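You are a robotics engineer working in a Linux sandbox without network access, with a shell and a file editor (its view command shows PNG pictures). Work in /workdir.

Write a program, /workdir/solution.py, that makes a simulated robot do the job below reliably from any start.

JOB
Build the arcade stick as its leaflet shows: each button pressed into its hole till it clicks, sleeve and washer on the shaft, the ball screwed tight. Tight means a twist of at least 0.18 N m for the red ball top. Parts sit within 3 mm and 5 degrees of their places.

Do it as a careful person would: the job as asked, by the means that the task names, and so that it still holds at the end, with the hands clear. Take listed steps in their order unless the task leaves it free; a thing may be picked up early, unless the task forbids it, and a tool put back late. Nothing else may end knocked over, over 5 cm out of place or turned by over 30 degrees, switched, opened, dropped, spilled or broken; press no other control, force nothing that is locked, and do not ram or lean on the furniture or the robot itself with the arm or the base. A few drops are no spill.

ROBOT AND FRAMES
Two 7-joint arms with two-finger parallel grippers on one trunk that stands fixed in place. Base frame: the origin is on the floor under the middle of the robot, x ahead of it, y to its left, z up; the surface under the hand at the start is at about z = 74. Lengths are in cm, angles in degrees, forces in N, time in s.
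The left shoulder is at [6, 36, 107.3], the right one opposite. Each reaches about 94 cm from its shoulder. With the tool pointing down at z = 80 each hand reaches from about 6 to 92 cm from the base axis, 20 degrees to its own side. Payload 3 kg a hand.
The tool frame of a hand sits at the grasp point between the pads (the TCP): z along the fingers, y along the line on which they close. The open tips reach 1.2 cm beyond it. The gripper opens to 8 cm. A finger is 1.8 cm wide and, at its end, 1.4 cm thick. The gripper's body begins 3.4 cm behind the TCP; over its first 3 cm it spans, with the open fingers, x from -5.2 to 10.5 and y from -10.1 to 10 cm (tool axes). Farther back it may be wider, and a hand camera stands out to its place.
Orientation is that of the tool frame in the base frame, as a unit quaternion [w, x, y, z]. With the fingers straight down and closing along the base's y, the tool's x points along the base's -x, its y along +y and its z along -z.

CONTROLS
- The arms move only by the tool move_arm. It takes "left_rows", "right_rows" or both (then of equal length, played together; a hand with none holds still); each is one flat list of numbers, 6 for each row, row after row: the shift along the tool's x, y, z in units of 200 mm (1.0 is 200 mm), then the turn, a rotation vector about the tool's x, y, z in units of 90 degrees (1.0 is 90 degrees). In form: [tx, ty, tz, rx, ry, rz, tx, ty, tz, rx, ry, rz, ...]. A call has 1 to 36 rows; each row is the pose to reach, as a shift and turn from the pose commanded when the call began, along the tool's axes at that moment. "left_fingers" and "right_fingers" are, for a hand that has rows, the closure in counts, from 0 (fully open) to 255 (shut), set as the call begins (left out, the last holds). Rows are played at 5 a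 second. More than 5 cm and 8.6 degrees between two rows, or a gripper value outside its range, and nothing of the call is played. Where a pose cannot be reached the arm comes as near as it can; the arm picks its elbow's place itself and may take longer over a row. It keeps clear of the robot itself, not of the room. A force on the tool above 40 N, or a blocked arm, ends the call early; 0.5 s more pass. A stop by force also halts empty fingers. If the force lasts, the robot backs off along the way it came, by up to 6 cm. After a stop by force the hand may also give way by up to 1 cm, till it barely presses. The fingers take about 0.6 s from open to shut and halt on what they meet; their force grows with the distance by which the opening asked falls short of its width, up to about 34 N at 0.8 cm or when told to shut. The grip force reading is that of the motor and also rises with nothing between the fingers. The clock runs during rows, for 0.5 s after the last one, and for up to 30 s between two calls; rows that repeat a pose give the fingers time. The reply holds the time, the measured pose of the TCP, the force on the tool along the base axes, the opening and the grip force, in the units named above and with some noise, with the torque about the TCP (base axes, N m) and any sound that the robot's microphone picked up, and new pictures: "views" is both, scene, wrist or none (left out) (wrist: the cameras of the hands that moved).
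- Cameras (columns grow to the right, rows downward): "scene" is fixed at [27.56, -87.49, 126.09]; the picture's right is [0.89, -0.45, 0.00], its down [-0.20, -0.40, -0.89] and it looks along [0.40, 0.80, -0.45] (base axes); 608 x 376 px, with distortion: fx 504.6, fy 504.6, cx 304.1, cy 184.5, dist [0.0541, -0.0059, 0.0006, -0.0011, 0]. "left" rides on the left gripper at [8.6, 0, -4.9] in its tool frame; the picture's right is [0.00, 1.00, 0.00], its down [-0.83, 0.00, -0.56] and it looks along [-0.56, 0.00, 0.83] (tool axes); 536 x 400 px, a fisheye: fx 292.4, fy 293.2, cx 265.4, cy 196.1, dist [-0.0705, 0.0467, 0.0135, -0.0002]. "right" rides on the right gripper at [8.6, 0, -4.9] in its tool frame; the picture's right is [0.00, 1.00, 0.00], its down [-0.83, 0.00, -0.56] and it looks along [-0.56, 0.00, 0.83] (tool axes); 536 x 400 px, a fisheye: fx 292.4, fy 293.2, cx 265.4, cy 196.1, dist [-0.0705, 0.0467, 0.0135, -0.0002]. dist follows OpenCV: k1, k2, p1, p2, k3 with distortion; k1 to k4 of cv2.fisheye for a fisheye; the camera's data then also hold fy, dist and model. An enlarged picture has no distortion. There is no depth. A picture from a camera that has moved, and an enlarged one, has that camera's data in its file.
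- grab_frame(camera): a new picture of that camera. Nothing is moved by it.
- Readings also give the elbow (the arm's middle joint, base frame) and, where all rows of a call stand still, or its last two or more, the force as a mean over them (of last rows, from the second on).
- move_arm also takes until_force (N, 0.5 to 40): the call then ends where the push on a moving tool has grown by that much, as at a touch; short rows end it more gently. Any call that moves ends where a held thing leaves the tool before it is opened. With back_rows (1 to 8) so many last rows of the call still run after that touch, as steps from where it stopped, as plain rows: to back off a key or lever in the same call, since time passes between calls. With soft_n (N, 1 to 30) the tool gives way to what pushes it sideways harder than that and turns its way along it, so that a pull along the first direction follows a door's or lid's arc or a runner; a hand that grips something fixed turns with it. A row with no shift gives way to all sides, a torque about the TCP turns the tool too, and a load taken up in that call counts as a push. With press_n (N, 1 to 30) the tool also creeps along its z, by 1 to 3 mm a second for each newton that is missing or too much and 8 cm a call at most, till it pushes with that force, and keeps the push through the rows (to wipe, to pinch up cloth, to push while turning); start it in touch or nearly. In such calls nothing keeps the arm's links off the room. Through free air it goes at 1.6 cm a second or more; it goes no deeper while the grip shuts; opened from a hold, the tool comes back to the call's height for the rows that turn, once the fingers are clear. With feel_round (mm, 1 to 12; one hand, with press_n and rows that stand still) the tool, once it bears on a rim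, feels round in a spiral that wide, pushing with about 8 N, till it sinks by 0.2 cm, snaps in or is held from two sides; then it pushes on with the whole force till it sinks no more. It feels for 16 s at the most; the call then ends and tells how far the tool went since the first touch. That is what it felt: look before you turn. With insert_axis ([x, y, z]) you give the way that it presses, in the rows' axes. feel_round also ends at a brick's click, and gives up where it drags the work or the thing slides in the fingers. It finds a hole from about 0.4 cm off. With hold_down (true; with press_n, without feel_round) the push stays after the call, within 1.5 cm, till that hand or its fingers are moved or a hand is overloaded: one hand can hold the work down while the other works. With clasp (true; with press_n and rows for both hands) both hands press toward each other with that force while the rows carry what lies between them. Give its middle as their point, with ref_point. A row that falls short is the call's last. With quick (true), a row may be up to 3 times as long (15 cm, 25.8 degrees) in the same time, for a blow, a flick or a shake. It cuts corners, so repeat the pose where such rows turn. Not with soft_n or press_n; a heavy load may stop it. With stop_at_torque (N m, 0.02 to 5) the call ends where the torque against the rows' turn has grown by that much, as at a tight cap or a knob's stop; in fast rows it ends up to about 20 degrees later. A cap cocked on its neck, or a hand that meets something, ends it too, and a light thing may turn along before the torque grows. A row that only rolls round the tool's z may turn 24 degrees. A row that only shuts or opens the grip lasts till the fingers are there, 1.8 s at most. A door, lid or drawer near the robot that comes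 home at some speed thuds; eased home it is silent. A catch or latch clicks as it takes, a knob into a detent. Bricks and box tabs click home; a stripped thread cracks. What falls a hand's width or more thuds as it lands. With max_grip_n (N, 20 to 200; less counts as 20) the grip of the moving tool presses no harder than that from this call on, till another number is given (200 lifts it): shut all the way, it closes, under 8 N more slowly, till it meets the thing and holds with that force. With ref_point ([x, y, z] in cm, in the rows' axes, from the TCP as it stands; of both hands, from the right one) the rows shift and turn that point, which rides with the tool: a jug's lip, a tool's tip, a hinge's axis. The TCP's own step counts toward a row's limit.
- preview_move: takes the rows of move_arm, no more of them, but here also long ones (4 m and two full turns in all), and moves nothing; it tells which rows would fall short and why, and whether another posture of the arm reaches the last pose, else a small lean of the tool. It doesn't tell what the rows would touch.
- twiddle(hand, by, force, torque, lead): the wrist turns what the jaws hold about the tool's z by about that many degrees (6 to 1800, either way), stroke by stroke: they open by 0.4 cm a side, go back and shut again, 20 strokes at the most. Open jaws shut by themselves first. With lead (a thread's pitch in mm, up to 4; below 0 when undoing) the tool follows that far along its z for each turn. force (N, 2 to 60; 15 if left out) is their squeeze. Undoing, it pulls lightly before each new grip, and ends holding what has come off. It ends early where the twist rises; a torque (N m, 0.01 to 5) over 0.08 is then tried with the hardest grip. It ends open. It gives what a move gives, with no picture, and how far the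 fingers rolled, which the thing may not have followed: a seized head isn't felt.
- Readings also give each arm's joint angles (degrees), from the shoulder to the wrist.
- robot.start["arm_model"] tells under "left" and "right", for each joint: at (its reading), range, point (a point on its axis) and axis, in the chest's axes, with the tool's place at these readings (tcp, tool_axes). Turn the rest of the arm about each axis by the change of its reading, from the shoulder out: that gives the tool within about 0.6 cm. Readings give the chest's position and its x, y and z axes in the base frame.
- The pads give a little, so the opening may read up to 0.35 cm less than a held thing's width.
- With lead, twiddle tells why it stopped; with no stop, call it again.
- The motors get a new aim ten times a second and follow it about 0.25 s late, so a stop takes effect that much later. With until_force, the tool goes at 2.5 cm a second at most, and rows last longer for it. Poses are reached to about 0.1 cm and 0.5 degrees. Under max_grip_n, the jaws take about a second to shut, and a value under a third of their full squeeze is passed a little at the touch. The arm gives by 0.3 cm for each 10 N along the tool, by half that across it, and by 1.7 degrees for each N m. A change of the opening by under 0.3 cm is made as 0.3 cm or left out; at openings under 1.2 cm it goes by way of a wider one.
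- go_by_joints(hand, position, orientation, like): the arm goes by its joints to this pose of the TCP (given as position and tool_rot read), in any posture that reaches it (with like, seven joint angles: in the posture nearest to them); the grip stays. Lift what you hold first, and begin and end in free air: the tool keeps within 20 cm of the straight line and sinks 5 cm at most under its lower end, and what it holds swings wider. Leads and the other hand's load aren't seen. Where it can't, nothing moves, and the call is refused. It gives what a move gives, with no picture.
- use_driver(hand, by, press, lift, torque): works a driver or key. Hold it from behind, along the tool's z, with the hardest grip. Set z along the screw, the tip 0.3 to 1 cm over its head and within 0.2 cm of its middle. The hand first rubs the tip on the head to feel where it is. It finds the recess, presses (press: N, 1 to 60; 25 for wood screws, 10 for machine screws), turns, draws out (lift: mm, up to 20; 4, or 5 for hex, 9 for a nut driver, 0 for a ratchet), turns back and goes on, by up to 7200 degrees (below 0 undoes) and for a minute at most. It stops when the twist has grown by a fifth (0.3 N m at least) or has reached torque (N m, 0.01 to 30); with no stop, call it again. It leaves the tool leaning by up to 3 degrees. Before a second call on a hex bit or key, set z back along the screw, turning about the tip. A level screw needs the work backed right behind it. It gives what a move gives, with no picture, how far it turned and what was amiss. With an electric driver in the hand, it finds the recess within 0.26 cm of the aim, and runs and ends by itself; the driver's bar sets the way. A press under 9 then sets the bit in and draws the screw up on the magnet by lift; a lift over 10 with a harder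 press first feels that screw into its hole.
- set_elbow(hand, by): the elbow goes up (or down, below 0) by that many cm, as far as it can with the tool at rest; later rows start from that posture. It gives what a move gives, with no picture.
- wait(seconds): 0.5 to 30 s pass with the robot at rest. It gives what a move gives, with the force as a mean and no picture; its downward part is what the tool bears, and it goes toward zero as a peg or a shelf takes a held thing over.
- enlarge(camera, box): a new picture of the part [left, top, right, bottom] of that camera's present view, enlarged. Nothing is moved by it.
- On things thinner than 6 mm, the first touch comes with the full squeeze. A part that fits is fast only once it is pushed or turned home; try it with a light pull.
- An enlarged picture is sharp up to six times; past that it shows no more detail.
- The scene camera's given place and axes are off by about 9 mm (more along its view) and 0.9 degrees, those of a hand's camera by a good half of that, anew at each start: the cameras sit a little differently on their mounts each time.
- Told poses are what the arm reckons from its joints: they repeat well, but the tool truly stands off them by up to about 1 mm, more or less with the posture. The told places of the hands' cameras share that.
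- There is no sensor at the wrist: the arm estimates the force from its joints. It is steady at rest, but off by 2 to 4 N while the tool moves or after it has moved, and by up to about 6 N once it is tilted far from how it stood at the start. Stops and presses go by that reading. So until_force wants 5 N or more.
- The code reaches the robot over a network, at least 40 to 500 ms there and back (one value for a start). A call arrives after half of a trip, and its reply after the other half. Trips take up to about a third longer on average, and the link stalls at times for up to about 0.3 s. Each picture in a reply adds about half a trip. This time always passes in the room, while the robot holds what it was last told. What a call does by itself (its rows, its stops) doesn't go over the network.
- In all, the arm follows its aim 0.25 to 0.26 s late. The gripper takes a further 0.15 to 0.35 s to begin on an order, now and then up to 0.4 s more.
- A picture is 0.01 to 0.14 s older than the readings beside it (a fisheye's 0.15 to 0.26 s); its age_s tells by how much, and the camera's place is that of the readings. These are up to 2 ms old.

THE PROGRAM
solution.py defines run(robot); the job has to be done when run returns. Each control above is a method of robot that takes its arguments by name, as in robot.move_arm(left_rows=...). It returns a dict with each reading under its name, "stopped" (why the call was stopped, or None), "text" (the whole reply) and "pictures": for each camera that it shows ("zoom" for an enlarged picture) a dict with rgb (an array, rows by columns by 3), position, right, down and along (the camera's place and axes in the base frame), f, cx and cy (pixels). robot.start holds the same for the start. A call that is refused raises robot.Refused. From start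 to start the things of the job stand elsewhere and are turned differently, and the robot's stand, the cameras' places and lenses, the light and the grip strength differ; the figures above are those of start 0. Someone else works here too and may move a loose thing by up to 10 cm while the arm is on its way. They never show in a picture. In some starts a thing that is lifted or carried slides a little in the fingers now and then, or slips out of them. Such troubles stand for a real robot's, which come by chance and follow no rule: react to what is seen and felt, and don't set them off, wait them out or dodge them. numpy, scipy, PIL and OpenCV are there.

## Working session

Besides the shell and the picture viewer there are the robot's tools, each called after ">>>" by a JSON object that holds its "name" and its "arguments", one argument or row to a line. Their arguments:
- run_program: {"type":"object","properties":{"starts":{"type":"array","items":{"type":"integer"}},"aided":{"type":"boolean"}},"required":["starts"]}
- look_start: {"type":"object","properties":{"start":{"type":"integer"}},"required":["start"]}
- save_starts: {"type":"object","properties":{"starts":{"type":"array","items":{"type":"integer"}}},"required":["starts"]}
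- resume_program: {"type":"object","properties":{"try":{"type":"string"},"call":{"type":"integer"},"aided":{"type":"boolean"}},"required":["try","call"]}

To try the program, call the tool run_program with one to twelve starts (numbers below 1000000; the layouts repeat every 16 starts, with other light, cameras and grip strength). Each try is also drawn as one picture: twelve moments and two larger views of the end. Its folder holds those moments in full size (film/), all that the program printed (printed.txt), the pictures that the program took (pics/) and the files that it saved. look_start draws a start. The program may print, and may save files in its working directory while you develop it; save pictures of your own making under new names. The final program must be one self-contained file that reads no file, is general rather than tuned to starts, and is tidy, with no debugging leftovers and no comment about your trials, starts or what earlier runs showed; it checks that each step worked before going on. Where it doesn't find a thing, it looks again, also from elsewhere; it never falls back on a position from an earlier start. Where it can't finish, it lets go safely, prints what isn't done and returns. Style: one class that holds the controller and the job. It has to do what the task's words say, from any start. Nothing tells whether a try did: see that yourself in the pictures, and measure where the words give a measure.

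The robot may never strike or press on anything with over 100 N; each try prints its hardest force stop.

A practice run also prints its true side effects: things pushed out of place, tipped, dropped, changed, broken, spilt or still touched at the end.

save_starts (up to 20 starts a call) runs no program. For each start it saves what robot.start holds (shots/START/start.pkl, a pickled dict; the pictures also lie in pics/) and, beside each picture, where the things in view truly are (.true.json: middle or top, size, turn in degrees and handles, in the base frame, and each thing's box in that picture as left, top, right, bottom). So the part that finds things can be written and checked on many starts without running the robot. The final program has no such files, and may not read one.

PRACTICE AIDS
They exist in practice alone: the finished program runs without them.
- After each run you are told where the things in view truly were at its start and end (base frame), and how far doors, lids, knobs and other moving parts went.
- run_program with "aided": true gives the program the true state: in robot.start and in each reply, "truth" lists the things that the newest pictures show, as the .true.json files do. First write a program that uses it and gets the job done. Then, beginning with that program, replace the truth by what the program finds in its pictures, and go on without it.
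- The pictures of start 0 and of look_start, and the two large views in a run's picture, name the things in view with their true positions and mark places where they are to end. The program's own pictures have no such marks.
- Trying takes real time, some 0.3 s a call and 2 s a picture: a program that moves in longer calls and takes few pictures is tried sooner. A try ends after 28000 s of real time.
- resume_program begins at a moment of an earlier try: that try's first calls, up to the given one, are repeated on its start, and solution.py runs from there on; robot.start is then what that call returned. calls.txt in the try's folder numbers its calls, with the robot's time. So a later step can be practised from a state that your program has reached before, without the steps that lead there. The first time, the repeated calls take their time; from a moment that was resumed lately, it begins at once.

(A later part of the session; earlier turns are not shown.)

```bash
cd /workdir && cat src/d_part.py
```

```text
# ---------------------------------------------------------------- the shapes of the parts


def button_shape(body):
    flange, cap = body + 0.183, body - 0.226
    return Record(outline=[(-1.29, body - 0.19), (-1.0, body), (0.51, body), (0.511, flange),
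                           (0.74, flange), (0.85, cap), (1.2, cap), (1.3, cap - 0.4)],
                  rims=[(-1.29, body - 0.19), (-1.0, body), (0.511, flange), (0.74, flange),
                        (0.85, cap + 0.06), (1.2, cap)],
                  radius=flange, half=1.3, lying=(83, flange - 0.07),
                  mounted=[(flange, 0.4), (cap, CAP_HEIGHT)], seat=CAP_HEIGHT - 1.3,
                  let_go=(0.4, 0.6, 0.8), taken=0.33, lean=35,
                  grip=0.65, across=(0, -0.45, 0.45), depths=(0.4, 0.65, 0.9, 1.1, 1.35))


# Every part is round about an axis that points up when it is in place. outline and rims (the
# circles that show as edges) are (height above the middle, radius); lying is the tilt and the
# height of the middle on its side; mounted is (radius, height above the plate).
SHAPES = {
    'large': button_shape(1.467),
    'small': button_shape(1.162),
    'sleeve': Record(outline=[(-1.36, 0.62), (-1.25, 0.647), (1.25, 0.647), (1.36, 0.62)],
                     rims=[(-1.355, 0.62), (1.355, 0.62), (-1.36, 0.465), (1.36, 0.465)],
                     radius=0.65, half=1.35, lying=(90, 0.65), mounted=[(0.65, 2.7)], seat=1.35,
                     let_go=(3.0, 3.3, 3.7), taken=0.6, lean=45,
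                     grip=0.6, across=(0, -0.3, 0.3, -0.55, 0.55), depths=(0.3, 0.55, 0.8)),
    'washer': Record(outline=[(-0.07, 1.9), (0.07, 1.9)],
                     rims=[(-0.07, 1.9), (0.07, 1.9), (0.07, 0.726), (-0.07, 0.726)],
                     radius=1.9, half=0.07, lying=None, mounted=[(1.9, 0.2)], seat=0.07,
                     let_go=(1.0, 1.4), taken=0.6, lean=10,
                     grip=0.0, across=(0,), depths=(0.3, 0.6, 0.9, 1.2)),
    'ball': Record(radius=1.742, half=1.58, lying=None, mounted=[(1.75, 6.2)], seat=4.3,
                   let_go=(4.5,), taken=0.1, lean=0, grip=0.0, across=(0,), depths=(0.2, 0.5, 0.8)),
}


def part_edges(kind, centre, axis, eye):
    """Points, 0.2 cm apart, and tangents of the edges that the part shows to the eye."""
    shape, sight = SHAPES[kind], eye - centre
    if kind == 'ball':
        axis, ratio = unit(sight), shape.radius / np.linalg.norm(sight)
        shape = Record(outline=[], rims=[shape.radius * np.array([ratio, np.sqrt(1 - ratio ** 2)])])
    side = unit(np.cross(axis, sight + 1e-4 * np.array([1, 2, 3])))
    front = np.cross(side, axis)
    points, tangents = [], []
    for height, radius in shape.rims:
        outward = ring((0, 0), 1, int(radius * 31)) @ np.array([front, side])
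        points.append(centre + height * axis + radius * outward)
        tangents.append(np.cross(axis, outward))
    for (z0, r0), (z1, r1) in zip(shape.outline, shape.outline[1:]):
        grazing = (r0 + (r1 - r0) / (z1 - z0) * (sight @ axis - z0)) / max(sight @ front, 1e-6)
        if z1 - z0 > 0.2 and abs(grazing) < 0.9:
            count = int((z1 - z0) / 0.2)
            share = (np.arange(count)[:, None] + 0.5) / count
            for sign in (-1, 1):
                outward = grazing * front + sign * np.sqrt(1 - grazing ** 2) * side
                way = (z1 - z0) * axis + (r1 - r0) * outward
                points.append(centre + z0 * axis + r0 * outward + share * way)
                tangents.append(np.tile(unit(way), (count, 1)))
    points, tangents = np.vstack(points), np.vstack(tangents)
    if not shape.outline:
        return points, tangents
    rays = (points - centre)[:, None] + np.linspace(0.1, 4, 50)[:, None] * unit(eye - points)[:, None]
    limit = np.interp(rays @ axis, *np.transpose(shape.outline), left=0, right=0)
    hidden = np.any(np.linalg.norm(np.cross(rays, axis), axis=2) < limit - 0.02, axis=1)
    return points[~hidden], tangents[~hidden]


def height_over_floor(kind, level):
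    """How high a part's middle is when it touches a floor; level is the z of its axis."""
    if kind == 'ball':
        return np.where(level > 0.97, SHAPES[kind].half, SHAPES[kind].radius)
    heights, radii = np.transpose(SHAPES[kind].outline)
    level = np.clip(level, -1, 1)[..., None]
    return np.max(radii * np.sqrt(1 - level ** 2) - heights * level, axis=-1)


def standing_room(thing):
    """The upright cylinder (x, y, radius, top) that a loose thing stays within."""
    shape = SHAPES[thing.kind]
    reach = 0 if thing.kind == 'ball' else shape.half * np.hypot(*thing.axis[:2])
    return (thing.centre[0], thing.centre[1], np.hypot(shape.radius, 0.8 * reach) + 0.1,
            thing.centre[2] + height_over_floor(thing.kind, -thing.axis[2]) + 0.1)


# ---------------------------------------------------------------- finding the parts

# Hue range, least and most saturation, least and most brightness, with the plate's grey at 160.
COLOURS = {
    'red': (345, 372, 0.33, 1, 35, 999),
    'orange': (13, 32, 0.66, 1, 60, 999),
    'yellow': (38, 62, 0.62, 1, 60, 999),
    'green': (105, 142, 0.5, 1, 30, 999),
    'blue': (205, 236, 0.55, 1, 40, 999),
    'purple': (255, 295, 0.35, 1, 35, 999),
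    'white': (0, 360, 0, 0.16, 135, 999),
    'black': (0, 360, 0, 0.24, 0, 100),
}
NOT_SEEN = Record(share=0, score=-np.inf)


def colour_mask(image, colour):
    first, last, pale, vivid, dark, bright = COLOURS[colour]
    hue, _, value = cv2.split(cv2.cvtColor(image, cv2.COLOR_RGB2HSV))
    saturation = np.ptp(image, axis=2) / np.maximum(value, 45)
    return ((hue - first) % 360 <= last - first) & (pale <= saturation) & (saturation <= vivid) \
        & (dark <= value) & (value <= bright)


def disc_sum(image, radius):
    """For a map with four cells to the cm, the sums over discs of this radius."""
    cells = np.arange(-16, 17) / 4
    return cv2.filter2D(image.astype(np.float32), -1, 1.0 * (np.hypot(cells, cells[:, None]) <= radius),
                        borderType=cv2.BORDER_CONSTANT)


def colour_spots(grid, image, shown, colour):
    """The points of a map, the likeliest first, that are the middle of a part-sized patch of colour."""
    mask = colour_mask(image, colour) & shown
    core = 0.55 if colour == 'black' else 0.8
    around = [disc_sum(layer, 3.9) - disc_sum(layer, 2.9) for layer in (mask, shown)]
    scores = disc_sum(mask, core) / (16 * np.pi * core ** 2) - around[0] / np.maximum(around[1], 60)
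    spots = []
    while scores.max() > 0.5 and len(spots) < 5:
        spot = peak = grid[np.unravel_index(scores.argmax(), scores.shape)]
        for _ in range(3):
            spot = grid[mask & (np.linalg.norm(grid - spot, axis=2) < 2.3)].mean(axis=0)
        scores[np.linalg.norm(grid - (spot + peak) / 2, axis=2) < 2.8] = 0
        spots.append(spot)
    return spots


def colour_share(view, part, colour):
    """How much of what lies just inside a part's edges has the colour, and how much is in sight."""
    points = part_edges(part.kind, part.centre, part.axis, view.eye)[0]
    points = part.centre + 0.75 * (points - part.centre)
    shown = visible(view, points)
    mask = colour_mask(colours_at(view, points[None]), colour)[0]
    return (mask & shown).sum() / max(shown.sum(), 1), shown.mean()


def make_patch(view, point):
    """The surroundings of a point, seen squarely at a fixed scale, and their edges by direction."""
    forward = unit(point - view.eye)
    right = unit(np.cross(view.axes[:, 1], forward))
    cells = np.arange(-80, 81) / 20
    grid = flat_grid(point, np.cross(forward, right), right, cells, cells)
    image = cv2.GaussianBlur(view.image, (0, 0), view.focal[0] / np.linalg.norm(point - view.eye) / 40)
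    image = sample(image, project(view, grid))
    shown = visible(view, grid)
    down, across = np.gradient(np.sqrt(image + 10), axis=(0, 1))
    slopes = [np.linalg.norm(across * np.cos(a) + down * np.sin(a), axis=2)
              for a in np.radians(np.arange(0, 180, 15))]
    edges = [np.maximum(slope - slopes[i - 6], 0) * shown for i, slope in enumerate(slopes)]
    edges = [cv2.dilate((edge / (edge + 0.35)).astype(np.float32), None) for edge in edges]
    camera = Record(eye=view.eye, axes=np.stack([right, np.cross(forward, right), forward], axis=1),
                    focal=20 * np.linalg.norm(point - view.eye), middle=80, bend=None)
    return Record(image=image, grid=grid, shown=shown, camera=camera,
                  edges=np.pad(np.where(shown, edges, 0.25), ((0, 0), (30, 30), (30, 30))))


def slide_part(patch, kind, guess, reach):
    """Shifts a guessed pose across the patch, by up to reach cm, to where its edges fit best."""
    camera, span = patch.camera, int(20 * reach)
    points, tangents = part_edges(kind, guess.centre, guess.axis, camera.eye)
    pixels = project(camera, points)
    along = project(camera, points + 0.01 * tangents) - pixels
    bins = np.round((heading_of(along) + 90) / 15).astype(int) % 12
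    corners = np.clip(np.round(pixels).astype(int), 0, 160) + 30 - span
    scores = sum(patch.edges[b, row:row + 2 * span + 1, column:column + 2 * span + 1] - 0.3
                 for b, (column, row) in zip(bins, corners))
    best = np.unravel_index(scores.argmax(), scores.shape)
    pixel = project(camera, guess.centre) + np.array(best[::-1]) - span
    ray = camera.axes @ np.append(pixel - camera.middle, camera.focal)
    centre = camera.eye + ray * ((guess.centre - camera.eye) @ guess.plane) / (ray @ guess.plane)
    return scores[best] - guess.doubt, Record(**{**vars(guess), 'centre': centre, 'kind': kind})


def fit_part(view, guess):
    """Refines a pose on the edges of the view, within the guess's leeway along its frame's axes.

    The result has a share (of its edges that were found) and a score (which grows with their length).
    """
    def moved(state, points):
        rotation = Rotation.from_rotvec(guess.frame @ state[3:], degrees=True).as_matrix()
        return guess.centre + guess.frame @ state[:3] + points @ rotation.T, rotation

    def residuals(state, spread):
        misfit = edge_misfit(view, moved(state, body)[0], edges)
        return np.append(robust(misfit, edges, spread), state / guess.leeway)

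    state = np.zeros(6)
    for span in (0.3, 0.2, 0.13, 0.09, 0.06):
        centre, rotation = moved(state, np.zeros(3))
        points, tangents = part_edges(guess.kind, centre, rotation @ guess.axis, view.eye)
        shown = visible(view, points)
        if shown.sum() < 15:
            return NOT_SEEN
        body = (points[shown] - centre) @ rotation
        edges = find_edges(view, points[shown], tangents[shown], span, False)
        state = least_squares(residuals, state, args=(span / 2,), max_nfev=8, x_scale=guess.leeway).x
    support = edges.weight * np.exp(-(edge_misfit(view, moved(state, body)[0], edges) / 0.05) ** 2)
    centre, rotation = moved(state, np.zeros(3))
    return Record(kind=guess.kind, centre=centre, axis=rotation @ guess.axis, share=support.mean(),
                  score=np.sum(support - 0.3) - guess.doubt)


def make_guess(centre, tilt, heading, leeway, plane=Z, doubt=0):
    """A pose to try. It may slide within the plane of that normal; doubt is taken off its score."""
    frame = turn(Z, heading)
    return Record(centre=centre, axis=frame @ turn(Y, tilt) @ Z, frame=frame, plane=plane,
                  leeway=np.array(leeway), doubt=doubt)


def resting_poses(kind, point, floor):
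    """Guesses for a part that rests on the floor near the point."""
    shape = SHAPES[kind]
    guesses = [make_guess(np.append(point[:2], floor + shape.half), tilt, 0, (1, 1, 0.05, 0.3, 0.3, 1))
               for tilt in ((0, 180) if kind in HOLE_RADIUS else (0,))]
    if shape.lying:
        tilt, height = shape.lying
        guesses += [make_guess(np.append(point[:2], floor + height), tilt, heading, (1, 1, 0.05, 1, 1, 15))
                    for heading in range(0, 180 if kind == 'sleeve' else 360, 15)]
    return guesses


def leaning_poses(kind, point, floor):
    """Guesses for a part that leans on something near the point, or is stuck in a hole."""
    tilts = {'ball': (), 'washer': (15, 35), 'sleeve': (20, 45, 70)}.get(kind, (20, 42, 64, 105, 130, 158))
    return [make_guess(np.append(point[:2], floor + height_over_floor(kind, np.cos(np.radians(tilt)))),
                       tilt, heading, (1, 1, 0.6, 15, 15, 15), doubt=8)
            for tilt in tilts for heading in range(0, 360, 30)]


def best_fit(view, patch, kind, guesses, reach=1.4):
    """The best pose that the most promising of the guesses lead to."""
    slid = sorted((slide_part(patch, kind, guess, reach) for guess in guesses), key=lambda s: -s[0])
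    fits = [fit_part(view, guess) for _, guess in slid[:4]]
    return max(fits, key=lambda fit: fit.score, default=NOT_SEEN)


def find_bore(view, centre):
    """The ball's axis, which points away from its bore, or None if the view doesn't show the bore."""
    sight = unit(view.eye - centre)
    side = unit(np.cross(sight, (0.1, 0.2, 1)))
    across = np.stack(combinations(*[np.arange(-75, 76, 1.5)] * 2), axis=1)
    across = across[np.linalg.norm(across, axis=1) < 74]
    turns = Rotation.from_rotvec(across @ np.array([side, np.cross(sight, side)]), degrees=True)
    ways, first = turns.apply(sight), turns.apply(side)
    spokes = np.einsum('kj,jni->nki', ring((0, 0), 1, 12), np.array([first, np.cross(ways, first)]))
    inner, outer = (centre + height * ways[:, None] + radius * spokes
                    for height, radius in [(BORE_HEIGHT, 0.24), (BORE_HEIGHT + 0.07, 0.4)])
    contrast = np.log((colours_at(view, outer).sum(axis=2) + 20) / (colours_at(view, inner).sum(axis=2) + 20))
    scores = np.sort(contrast, axis=1)[:, :6].mean(axis=1) * visible(view, centre + 1.7 * ways)
    if scores.max() < 0.18:
        return None
    return -unit(np.maximum(scores - 0.7 * scores.max(), 0) @ ways)
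```

```bash
cd /workdir && cat src/e_ctrl.py
```

```text
# ---------------------------------------------------------------- the controller and the job


class Builder:
    """Drives the robot and builds the stick. A step that fails raises RuntimeError."""

    def __init__(self, robot):
        self.robot = robot
        self.now = robot.start
        self.snapped = False
        self.active = 'right'
        self.dropped_on_plate = self.ball_righted = self.tight = False
        self.shoulder, self.cameras, self.camera_error, self.white = {}, {}, {}, {}
        for hand in SIDE:
            joints = robot.start['arm_model'][hand]
            self.shoulder[hand] = np.add(robot.start['chest position'], joints['point'][0])
            view, pose = make_view(robot.start['pictures'][hand]), self.pose(hand)
            axes = tool_axes(pose)
            view.eye, view.axes = (view.eye - pose[:3]) @ axes, axes.T @ view.axes
            self.cameras[hand] = view
            self.camera_error[hand] = np.zeros(6)
        self.case = self.board = self.leaflet = None
        self.loose = {}       # by name, the parts that were seen: kind, centre and axis
        self.last_seen = {}   # by name, where to look first for a part that is missing
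        self.fitted = []      # names of the parts that are in place
        self.held = None      # the part in the fingers, with its centre and axis in the tool frame
        self.awkward = []     # (hand, pose) that the arm turned out not to reach

    # ------------------------------------------------------------ moving

    def pose(self, hand):
        """The measured pose, with the yaw unwrapped by the last joint."""
        position = np.array(self.now[hand + '_position'], float)
        axes = Rotation.from_quat(np.roll(self.now[hand + '_tool_rot'], -1)).as_matrix()
        angles = Rotation.from_matrix(axes @ DOWN).as_euler('ZYX', degrees=True)
        about = heading_of(position - self.shoulder[hand]) \
            + SIDE[hand] * self.now[hand + '_joint angles'][6]
        angles[0] = about + wrap(angles[0] - about)
        return np.append(position, angles)

    def width(self, hand):
        return self.now[hand + '_width']

    def note(self, reply):
        self.now = reply
        self.snapped |= 'snap' in reply['text']
        return reply

    @staticmethod
    def rows(origin, poses):
        axes = tool_axes(origin)
        turns = Rotation.from_matrix(axes.T @ tool_axes(poses)).as_rotvec(degrees=True)
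        for before, after in zip(turns, turns[1:]):
            if np.linalg.norm(after - before) > 180:
                after -= 360 * unit(after)
        return np.hstack([(poses[:, :3] - origin[:3]) @ axes / 20, turns / 90]).ravel().tolist()

    def play(self, hand, poses, opening=None, **options):
        """Moves through the poses and rests on the last. Tells whether nothing stopped the move."""
        if opening is not None:
            options[hand + '_fingers'] = int(round(255 * (1 - np.clip(opening, 0, 8) / 8)))
        origin = self.pose(hand)
        poses = np.vstack([poses, poses[-1], poses[-1]])
        for first in range(0, len(poses), 36):
            batch = poses[first:first + 36]
            options[hand + '_rows'] = self.rows(origin, batch)
            if self.note(self.robot.move_arm(**options))['stopped']:
                return False
            origin = batch[-1]
        return True

    def glide(self, hand, goal, step=4.5, **options):
        return self.play(hand, interpolate([self.pose(hand), goal], step), **options)

    def lower(self, hand, goal, force):
        """Goes gently to a pose below, and tells by how much a touch kept the hand above it."""
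        self.glide(hand, goal, 0.4, until_force=force)
        return self.pose(hand)[2] - goal[2]

    def rise(self, hand, by):
        self.glide(hand, raised(self.pose(hand), by), 1.5)

    def set_fingers(self, hand, opening):
        self.play(hand, np.tile(self.pose(hand), (2, 1)), opening)

    def slack(self, hand, poses):
        """How far, in cm or the like, the poses are inside what the arm can do."""
        wrist, _, twist = arm_posture(self.shoulder[hand], poses)
        span = np.linalg.norm(wrist - self.shoulder[hand], axis=1)
        twist = twist * SIDE[hand]
        return np.min([71.5 - span, (span - 33) / 2, (wrist[:, 0] - 22) / 2, (105 - twist) / 10,
                       (twist + 195) / 10, SIDE[hand] * poses[:, 1] + 24], axis=0)

    def in_reach(self, hand, poses):
        picked = poses[::-1][::len(poses) // 36 + 1][::-1]
        rows = {hand + '_rows': self.rows(self.pose(hand), picked)}
        return 'every row is in reach' in self.robot.preview_move(**rows)['text']

    # ------------------------------------------------------------ keeping clear

    def boxes(self):
        """The case, the leaflet, the board and the table, as far as they are known."""
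        boxes = []
        if self.case is not None:
            boxes.append(make_box(self.case[:3], turn(Z, self.case[3]),
                                  (*-CASE_HALF, -20), (*CASE_HALF, 0)))
            axes = turn(Z, self.leaflet.frame[3]) @ turn(Y, LEAFLET_LEAN)
            half = self.leaflet.width / 2
            boxes.append(make_box(self.leaflet.frame[:3], axes,
                                  (0, -half, -1), (20, half, LEAFLET_SLANT)))
            boxes.append(make_box(self.board[:3], turn(Z, self.board[3]),
                                  (*-BOARD_HALF, -20), (*BOARD_HALF, 0)))
        return boxes + [make_box(TABLE * Z, np.eye(3), (0, -200, -50), (200, 200, 0))]

    def posts(self):
        """What stands on the plate, as (x, y, radius, top) in the room."""
        posts = [(SHAFT, 0.7, SHAFT_HEIGHT)]
        for name in self.fitted:
            kind, _, place = PARTS[name]
            posts += [(place, radius, top) for radius, top in SHAPES[kind].mounted]
        return [(*on_frame(self.case, place)[:2], radius, self.case[2] + top)
                for place, radius, top in posts]

    def gaps(self, hand, poses, opening, spare=None):
        """The least distance from the hand to each obstacle, for each pose.

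        spare is a thing that the hand is meant to touch: a loose one, or the one that it holds.
        """
        shape = HAND_SHAPE
        if self.held and self.held.hand == hand and spare is not self.held:
            shape = np.vstack([shape, [*self.held.centre, 2.0, 0]])
        opening = np.broadcast_to(opening, len(poses))
        local = shape[:, :3] + opening[:, None, None] / 2 * shape[:, 4:] * Y
        wrist, forearm, _ = arm_posture(self.shoulder[hand], poses)
        points = np.concatenate([poses[:, None, :3] + local @ tool_axes(poses).transpose(0, 2, 1),
                                 wrist[:, None], (wrist + 9 * forearm)[:, None]], axis=1)
        radii = np.append(shape[:, 3], (6.5, 6.5))
        posts = [standing_room(thing) for thing in self.loose.values() if thing is not spare]
        if self.case is not None:
            posts += self.posts() + [(*on_frame(self.board, peg)[:2], 0.7, BOARD + 1.8) for peg in PEGS]
        posts = [post for post in posts
                 if np.hypot(*(poses[:, :2] - post[:2]).T).min() < 24 and poses[:, 2].min() < post[3] + 12]
        distances = [box_distance(box, points) for box in self.boxes()]
        distances += [post_distance(post, points) for post in posts]
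        return np.stack([(distance - radii).min(axis=1) for distance in distances], axis=1)

    def choose(self, hand, poses, cost, opening, least=0.08, spare=None):
        """The index and full cost of the best pose that is in reach and clear; the cost may be inf."""
        slack = self.slack(hand, poses)
        cost = cost + 3 * np.exp(-np.maximum(slack, 0) / 0.8) \
            + np.abs(poses[:, 3] - self.pose(hand)[3]) / 250
        cost[slack < 0] = np.inf
        for who, pose in self.awkward:
            if who == hand:
                cost[np.all(np.abs(poses - pose)[:, [0, 1, 3, 4]] < (5, 5, 22, 7), axis=1)] = np.inf
        opening = np.broadcast_to(opening, len(poses))
        order = np.argsort(cost)
        best, lowest = 0, np.inf
        for first in range(0, len(order), 100):
            batch = order[first:first + 100]
            if cost[batch[0]] >= lowest:
                break
            gaps = self.gaps(hand, poses[batch], opening[batch], spare)
            crowding = 5 * np.exp(-np.maximum(gaps - least, 0) / 0.3).sum(axis=1)
            full = np.where(gaps.min(axis=1) < least, np.inf, cost[batch] + crowding)
            if full.min() < lowest:
                best, lowest = batch[full.argmin()], full.min()
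        return best, lowest

    def routes(self, hand, goal, opening):
        """Ways to the goal, the best first: straight up, across with room to spare, straight down."""
        start, found = self.pose(hand), []
        for height in (TABLE, 83, 85.5, 88, 91, 95, 100):
            if height == TABLE and np.linalg.norm(goal[:2] - start[:2]) > 6:
                continue
            a, b = (raised(pose, max(height - pose[2], 0)) for pose in (start, goal))
            easy = (a + b) / 2
            outward = easy[:2] - self.shoulder[hand][:2]
            easy[:2] = self.shoulder[hand][:2] + 63 * unit(outward)
            for via in ([], [np.append(a[:3], b[3:])], [np.append(b[:3], a[3:])], [easy],
                        [np.append(easy[:3], a[3:]), np.append(easy[:3], b[3:])]):
                across = np.vstack([a, interpolate([a, *via, b], 1.5, 8)])
                floor = min(self.slack(hand, np.array([a, b])).min(), 0.3) - 0.05
                room = self.gaps(hand, across, opening).min()
                if room > 0.4 and floor > -0.3 and self.slack(hand, across).min() > floor:
                    corners = [start, a, a, *via, b, b, goal]
                    found.append((len(interpolate(corners)) + 40 * max(1.6 - room, 0), corners))
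                    break
        return [corners for _, corners in sorted(found, key=lambda route: route[0])]

    def travel(self, hand, goal, opening=None, above=0):
        """Takes the hand through free air to so far above the goal. Tells whether it is in reach."""
        widest = max(self.width(hand), opening or 0)
        for corners in self.routes(hand, raised(goal, above), widest)[:3]:
            poses = interpolate(corners)
            if not self.in_reach(hand, np.vstack([poses, goal])):
                continue
            if not self.play(hand, poses, opening):
                raise RuntimeError('the move was stopped: %s' % self.now['stopped'])
            error = np.abs(self.pose(hand) - poses[-1])
            if error[:3].max() < 0.6 and error[3:].max() < 4:
                return True
            break
        self.awkward.append((hand, goal))
        return False

    def go_to_best(self, hand, poses, cost, opening=None):
        """Travels to the best of these poses in free air."""
        for _ in range(5):
            index, lowest = self.choose(hand, poses, cost, max(self.width(hand), opening or 0), 1.5)
            if lowest == np.inf:
                break
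            if self.travel(hand, poses[index], opening):
                return
        raise RuntimeError('the %s hand finds no way there' % hand)

    def park(self, hand):
        position = self.shoulder[hand] + (42, 14 * SIDE[hand], -10)
        if np.linalg.norm(self.pose(hand)[:3] - position) > 2:
            self.go_to_best(hand, poses_with(position, 0, YAWS, 0), np.abs(YAWS) / 500)

    def use(self, hand):
        """Makes room for this hand by sending the other one aside."""
        self.park(OTHER[hand])
        self.active = hand

    # ------------------------------------------------------------ looking

    def finger_screens(self, hand):
        """The fingers as boxes, closely fitted, for looking at what they hold."""
        pose, jaw = self.pose(hand), self.width(hand) / 2
        return [make_box(pose[:3], tool_axes(pose), (-1, side * (jaw + 0.02), -4), (1, side * (jaw + 3), 1.3))
                for side in (-1, 1)]

    def screens(self, hand, held=False):
        """The boxes that may hide something from this hand's camera."""
        pose, jaw = self.pose(hand), self.width(hand) / 2
        boxes = [((-2.6, -10.5, -12), (2.6, 10.5, -3.2))]
        for side in (-1, 1):
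            boxes += [((-1.1, side * (jaw - 0.1), -1), (1.1, side * (jaw + 1.8), 1.4)),
                      ((-1.3, side * (jaw - 0.1), -4), (1.3, side * (jaw + 3.0), -0.4))]
        boxes = [make_box(pose[:3], tool_axes(pose), *corners) for corners in boxes]
        if self.case is not None:
            case, leaflet = self.boxes()[:2]
            case.centre, case.half = case.centre - 0.7 * Z, case.half + 0.4
            boxes += [case, leaflet]
        if self.held and self.held.hand == hand and held:
            boxes.append(make_box(pose[:3], tool_axes(pose), self.held.centre - 1.7, self.held.centre + 1.7))
        return boxes

    def view_of(self, hand, picture):
        view = corrected(make_view(picture), self.camera_error[hand])
        view.image *= 160 / self.white.get(hand, 160)
        view.screens = self.screens(hand)
        return view

    def wide(self, hand):
        return self.view_of(hand, self.robot.grab_frame(camera=hand)['pictures'][hand])

    def close_up(self, hand, point, radius):
        """An enlarged view of what lies within the radius about the point."""
        camera, pose = self.cameras[hand], self.pose(hand)
        local = (point - pose[:3]) @ tool_axes(pose)
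        size = np.array(camera.image.shape[1::-1])
        half = min(1.15 * camera.focal[0] * radius / np.linalg.norm(local - camera.eye), 150)
        middle = np.clip(project(camera, local), half, size - 1 - half)
        box = np.round(np.append(middle - half, middle + half)).astype(int).tolist()
        return self.view_of(hand, self.robot.enlarge(camera=hand, box=box)['pictures']['zoom'])

    def viewpoints(self, hand, point, distance, pitches=(-30, -15, 0, 15, 25, 35)):
        """Poses from which the camera sees the point from that distance, and the camera's places."""
        yaw, pitch, aim = combinations(YAWS[::2], pitches, (20, 34, 46))
        rays = np.stack([-np.sin(np.radians(aim)), 0 * aim, np.cos(np.radians(aim))], axis=1)
        poses = poses_with(point, self.cameras[hand].eye + distance * rays, yaw, pitch)
        return poses, poses[:, :3] + tool_axes(poses) @ self.cameras[hand].eye, np.abs(aim - 34) / 25

    def look_at(self, hand, point, distance, elevation, bearing=None, opening=None):
        """Brings the camera to where it sees the point freely, from about that direction."""
        self.use(hand)
        poses, eyes, cost = self.viewpoints(hand, point, distance)
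        cost = cost + ((90 - angle_between(eyes - point, Z) - elevation) / 12) ** 2
        if bearing is not None:
            cost += (wrap(heading_of(eyes - point) - bearing) / 25) ** 2
        around = point + np.hstack([ring((0, 0), 1.7, 8), np.zeros((8, 1))])
        cost += 12 * blocked(eyes[:, None], around, self.boxes()[:2]).mean(axis=1)
        self.go_to_best(hand, poses, cost, opening)

    def place_case(self, frame):
        """Takes the case's frame as found at the outset. The board lies squarely under the case."""
        self.case = np.array([frame[0], frame[1], PLATE, wrap(frame[3])])
        self.board = self.case - (0, 0, PLATE - BOARD, 0)
        self.leaflet = Record(frame=np.array([frame[0] + 14.5, frame[1], TABLE, 0]), width=50.0)

    def find_case(self):
        views = [self.view_of(hand, self.robot.start['pictures'][hand]) for hand in SIDE]
        for hand, x, y in [('right', 58, -10), ('left', 58, 12), ('right', 70, -25), ('left', 70, 25),
                           (None, 0, 0)]:
            score, frame = max(map(search_case, views), key=lambda found: found[0])
            if score > 0.55:
                return self.place_case(frame)
            if hand:
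                self.use(hand)
                self.travel(hand, np.array([x, y, 106.0, 0, 0, 0]), 8)
                views = [self.wide(hand)]
        raise RuntimeError('the case is not to be seen')

    def calibrate(self, hand):
        """Finds how the camera sits on its hand and how it shows grey, from views of the plate."""
        views = []
        for bearing, elevation in [(260, 75), (180, 42), (80, 65), (130, 50), (220, 60)]:
            self.look_at(hand, on_frame(self.case, (0, -1)), 19, elevation, -bearing * SIDE[hand], 8)
            views.append(self.wide(hand))
            if len(views) >= 4:
                frame, error, agree = fit_case(views, self.case, (1.5, 0.8, 0.4, 0.2, 0.12), (), True)
                if agree > 0.6:
                    break
        else:
            raise RuntimeError('the %s camera does not agree with the plate' % hand)
        self.place_case(frame)
        self.camera_error[hand] = error
        views = [corrected(view, error) for view in views]
        spots = on_frame(self.case, [list(product((-6, -1.5, 4.5), (-13, -7.3, -2.8, 2.8)))])
        greys = [colours_at(view, spots)[visible(view, spots)] for view in views]
        self.white[hand] = np.median(np.vstack(greys), axis=0)
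```

```bash
cd /workdir && cat src/f_find.py
```

```text
    def track_case(self, hand):
        """Measures anew where the case stands, from where the camera is."""
        view = self.wide(hand)
        view.screens = self.screens(hand, held=True)
        frame, _, agree = fit_case([view], self.case, (0.6, 0.3, 0.15, 0.1), self.fitted)
        if agree < 0.6:
            frame, _, agree = fit_case([view], search_case(view)[1], (1, 0.5, 0.25, 0.12), self.fitted)
        if agree < 0.6:
            raise RuntimeError('the plate is not where it was')
        self.case = frame

    def measure_leaflet(self, views):
        for view in views:
            view.screens.pop()
        contrast, frame = find_leaflet(views, self.board)
        if contrast > 0.05:
            self.leaflet = Record(frame=frame - (0.3, 0, 0, 0), width=LEAFLET_WIDTH + 2)

    # ------------------------------------------------------------ finding the parts

    def seat(self, name):
        """Where the middle of a part is once it is in place."""
        kind, _, place = PARTS[name]
        return on_frame(self.case, (*place, SHAPES[kind].seat))

    def in_place(self, thing):
        """Whether a part sits in its hole or on the shaft, be it not yet pressed or screwed home."""
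        offset = thing.centre - self.seat(thing.name)
        highest = {'sleeve': 0.25, 'washer': 0.25}.get(thing.kind, 0.9)
        return np.hypot(*offset[:2]) < 0.35 and -0.4 < offset[2] < highest and thing.axis[2] > 0.975

    def floors(self, point):
        """The heights that a part near this point may rest on."""
        floors = []
        for frame, half in [(self.case, CASE_HALF), (self.board, BOARD_HALF)]:
            inside = np.min(half - np.abs(in_frame(frame, point)[:2]))
            if inside > -1.2:
                floors.append(frame[2])
            if inside > 1.2:
                return floors
        return floors + [TABLE]

    def guesses(self, kind, eye, point, poses_on):
        """The poses that a part may have that is seen in the direction of the point."""
        def at_height(z):
            return eye + (point - eye) * (z - eye[2]) / (point[2] - eye[2])

        guesses = []
        for floor in (self.case[2], self.board[2], TABLE):
            spot = at_height(floor + SHAPES[kind].half)
            if floor in self.floors(spot):
                guesses += poses_on(kind, spot, floor)
        if kind in HOLE_RADIUS:
            holes = [name for name in PARTS if PARTS[name][0] in HOLE_RADIUS and name not in self.fitted]
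            hooks = [self.seat(name) + 0.1 * Z for name in holes]
        else:
            hooks = [self.seat(kind)]
        if kind == 'washer':
            hooks += [on_frame(self.board, (*peg, PEG_SHOULDER)) for peg in PEGS]
        for hook in hooks:
            if np.linalg.norm(np.cross(hook + Z / 2 - eye, unit(point - eye))) < 2.5:
                guesses += [make_guess(hook + lift * Z, 0, 0, (0.3, 0.3, 0.5, 5, 5, 1), (eye - hook) * (1, 1, 0))
                            for lift in (0, 1.5)]
        return guesses

    def identify(self, hand, point, colour):
        """Finds in an enlarged picture which part of this colour is at the point, and how it lies."""
        view = self.close_up(hand, point, 4)
        patch, best = make_patch(view, point), NOT_SEEN
        for poses_on in (resting_poses, leaning_poses):
            for name, (kind, its_colour, _) in PARTS.items():
                if its_colour == colour and name not in self.fitted:
                    fit = best_fit(view, patch, kind, self.guesses(kind, view.eye, point, poses_on))
                    if fit.score > best.score and colour_share(view, fit, colour)[0] > 0.4:
                        best = Record(name=name, **vars(fit))
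            if best.share > 0.55:
                break
        if best.share < 0.42:
            return None
        if best.kind in ('sleeve', 'washer') and best.axis[2] < 0:
            best.axis = -best.axis
        if best.kind == 'ball':
            best.bore = find_bore(view, best.centre)
            best.axis = Z if best.bore is None else best.bore
        self.loose[best.name], self.last_seen[best.name] = best, best.centre
        return best

    def scan(self, hand):
        """Brings the list of loose parts up to date with what the camera sees from where it is."""
        view = self.wide(hand)
        for name, thing in list(self.loose.items()):
            coloured, shown = colour_share(view, thing, PARTS[name][1])
            if shown > 0.8 and coloured < 0.15 and np.linalg.norm(thing.centre - view.eye) < 35:
                del self.loose[name]
        table = flat_grid(self.board[:3] - 0.7 * Z, X, Y, np.arange(-36, 36, 0.25), np.arange(-62, 62, 0.25))
        plate = flat_grid(self.case[:3] + 0.5 * Z, X, Y, np.arange(-18, 18, 0.25), np.arange(-19, 19, 0.25))
        for grid in (table, plate):
            missing = [name for name in PARTS if name not in self.fitted and name not in self.loose]
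            if not missing:
                return
            shown = visible(view, grid) & (np.linalg.norm(grid - view.eye, axis=2) < 46)
            if grid is plate:
                shown &= np.all(np.abs(in_frame(self.case, grid)[..., :2]) < CASE_HALF + 1, axis=2)
            image = colours_at(view, grid)
            for colour in sorted({PARTS[name][1] for name in missing}):
                for spot in colour_spots(grid, image, shown, colour):
                    names = [name for name in PARTS if PARTS[name][1] == colour]
                    known = [self.seat(name) if name in self.fitted else self.loose[name].centre
                             for name in names if name in self.fitted or name in self.loose]
                    sight = unit(spot - view.eye)
                    if len(known) < len(names) and self.worth_a_look(view, spot, grid is plate, colour) \
                            and all(np.linalg.norm(np.cross(c - view.eye, sight)) > 2 for c in known):
                        self.identify(hand, spot - (grid is table) * 1.4 * sight / -sight[2], colour)

    def worth_a_look(self, view, spot, on_plate, colour):
        """On the plate, holes and print look like parts: they count only in a search for a lost one."""
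        return not on_plate or self.dropped_on_plate

    def search(self, names):
        """Looks over the table, from one place after another, till these parts are found."""
        stops = [on_frame(self.board, point) for point in SEARCH_POINTS]
        lead = self.last_seen.get(names[0])
        if lead is not None:
            stops = [lead] + sorted(stops, key=lambda stop: np.linalg.norm(stop - lead))
        for stop in stops:
            if all(name in self.loose for name in names):
                break
            hand = 'left' if stop[1] > 0 else 'right'
            self.dropped_on_plate = lead is not None and self.case[2] in self.floors(stop)
            self.look_at(hand, stop, 27, 75, opening=8)
            self.scan(hand)
        self.dropped_on_plate = False

    def inspect(self, name):
        """Looks at a part from close by, from where it is best taken. Gives the hand and the part."""
        for _ in range(4):
            self.search([name])
            if name not in self.loose:
                break
            thing = self.loose[name]
            if self.in_place(thing):
                hand, bearing = self.hand_for_seat(thing), None
            else:
                grasp = self.plan_grasp(thing, SIDE)
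                hand, bearing = grasp.hand, grasp.pose[3] + 180
            self.look_at(hand, thing.centre, 15, 58, bearing, 5)
            self.scan(hand)
            if self.loose.get(name) is thing:
                del self.loose[name]
                seen = self.identify(hand, thing.centre, PARTS[name][1])
                if seen and seen.name == name:
                    return hand, seen
        raise RuntimeError('it is not to be found')

    def look_for_bore(self, hand, ball):
        """Looks at the ball from all sides till the bore shows. If it never does, it is underneath."""
        bearing = self.pose(hand)[3] + 180
        for step in (0, 90, 180, 270):
            if ball.bore is not None or self.ball_righted:
                break
            self.look_at(hand, ball.centre, 15, 38, bearing - SIDE[hand] * step)
            ball = self.identify(hand, ball.centre, 'red')
            if not ball or ball.name != 'ball':
                raise RuntimeError('it is no longer where it was')
        return ball

    def show_bore(self):
        """Holds the ball sideways for the other hand's camera to measure where its bore points."""
        held, hand = self.held, self.held.hand
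        point = on_frame(self.board, (FREE_STRIP + 3, 4 * SIDE[hand], 10))
        self.go_to_best(hand, poses_with(point, held.centre, [90.0, -90.0], SIDE[hand] * np.array([60, -60])),
                        np.zeros(2))
        poses, eyes, cost = self.viewpoints(OTHER[hand], point, 20, (-55, -45, -35))
        self.go_to_best(OTHER[hand], poses, cost + angle_between(eyes - point, -SIDE[hand] * Y) / 4, 8)
        view = self.close_up(OTHER[hand], point, 4)
        guess = make_guess(point, 0, 0, (0.3, 0.3, 0.3, 1, 1, 1), point - view.eye)
        fit = best_fit(view, make_patch(view, point), 'ball', [guess])
        axis = find_bore(view, fit.centre) if fit.share > 0.4 else None
        self.ball_righted = False
        held.sure = axis is not None
        if held.sure:
            held.axis = axis @ tool_axes(self.pose(hand))
```

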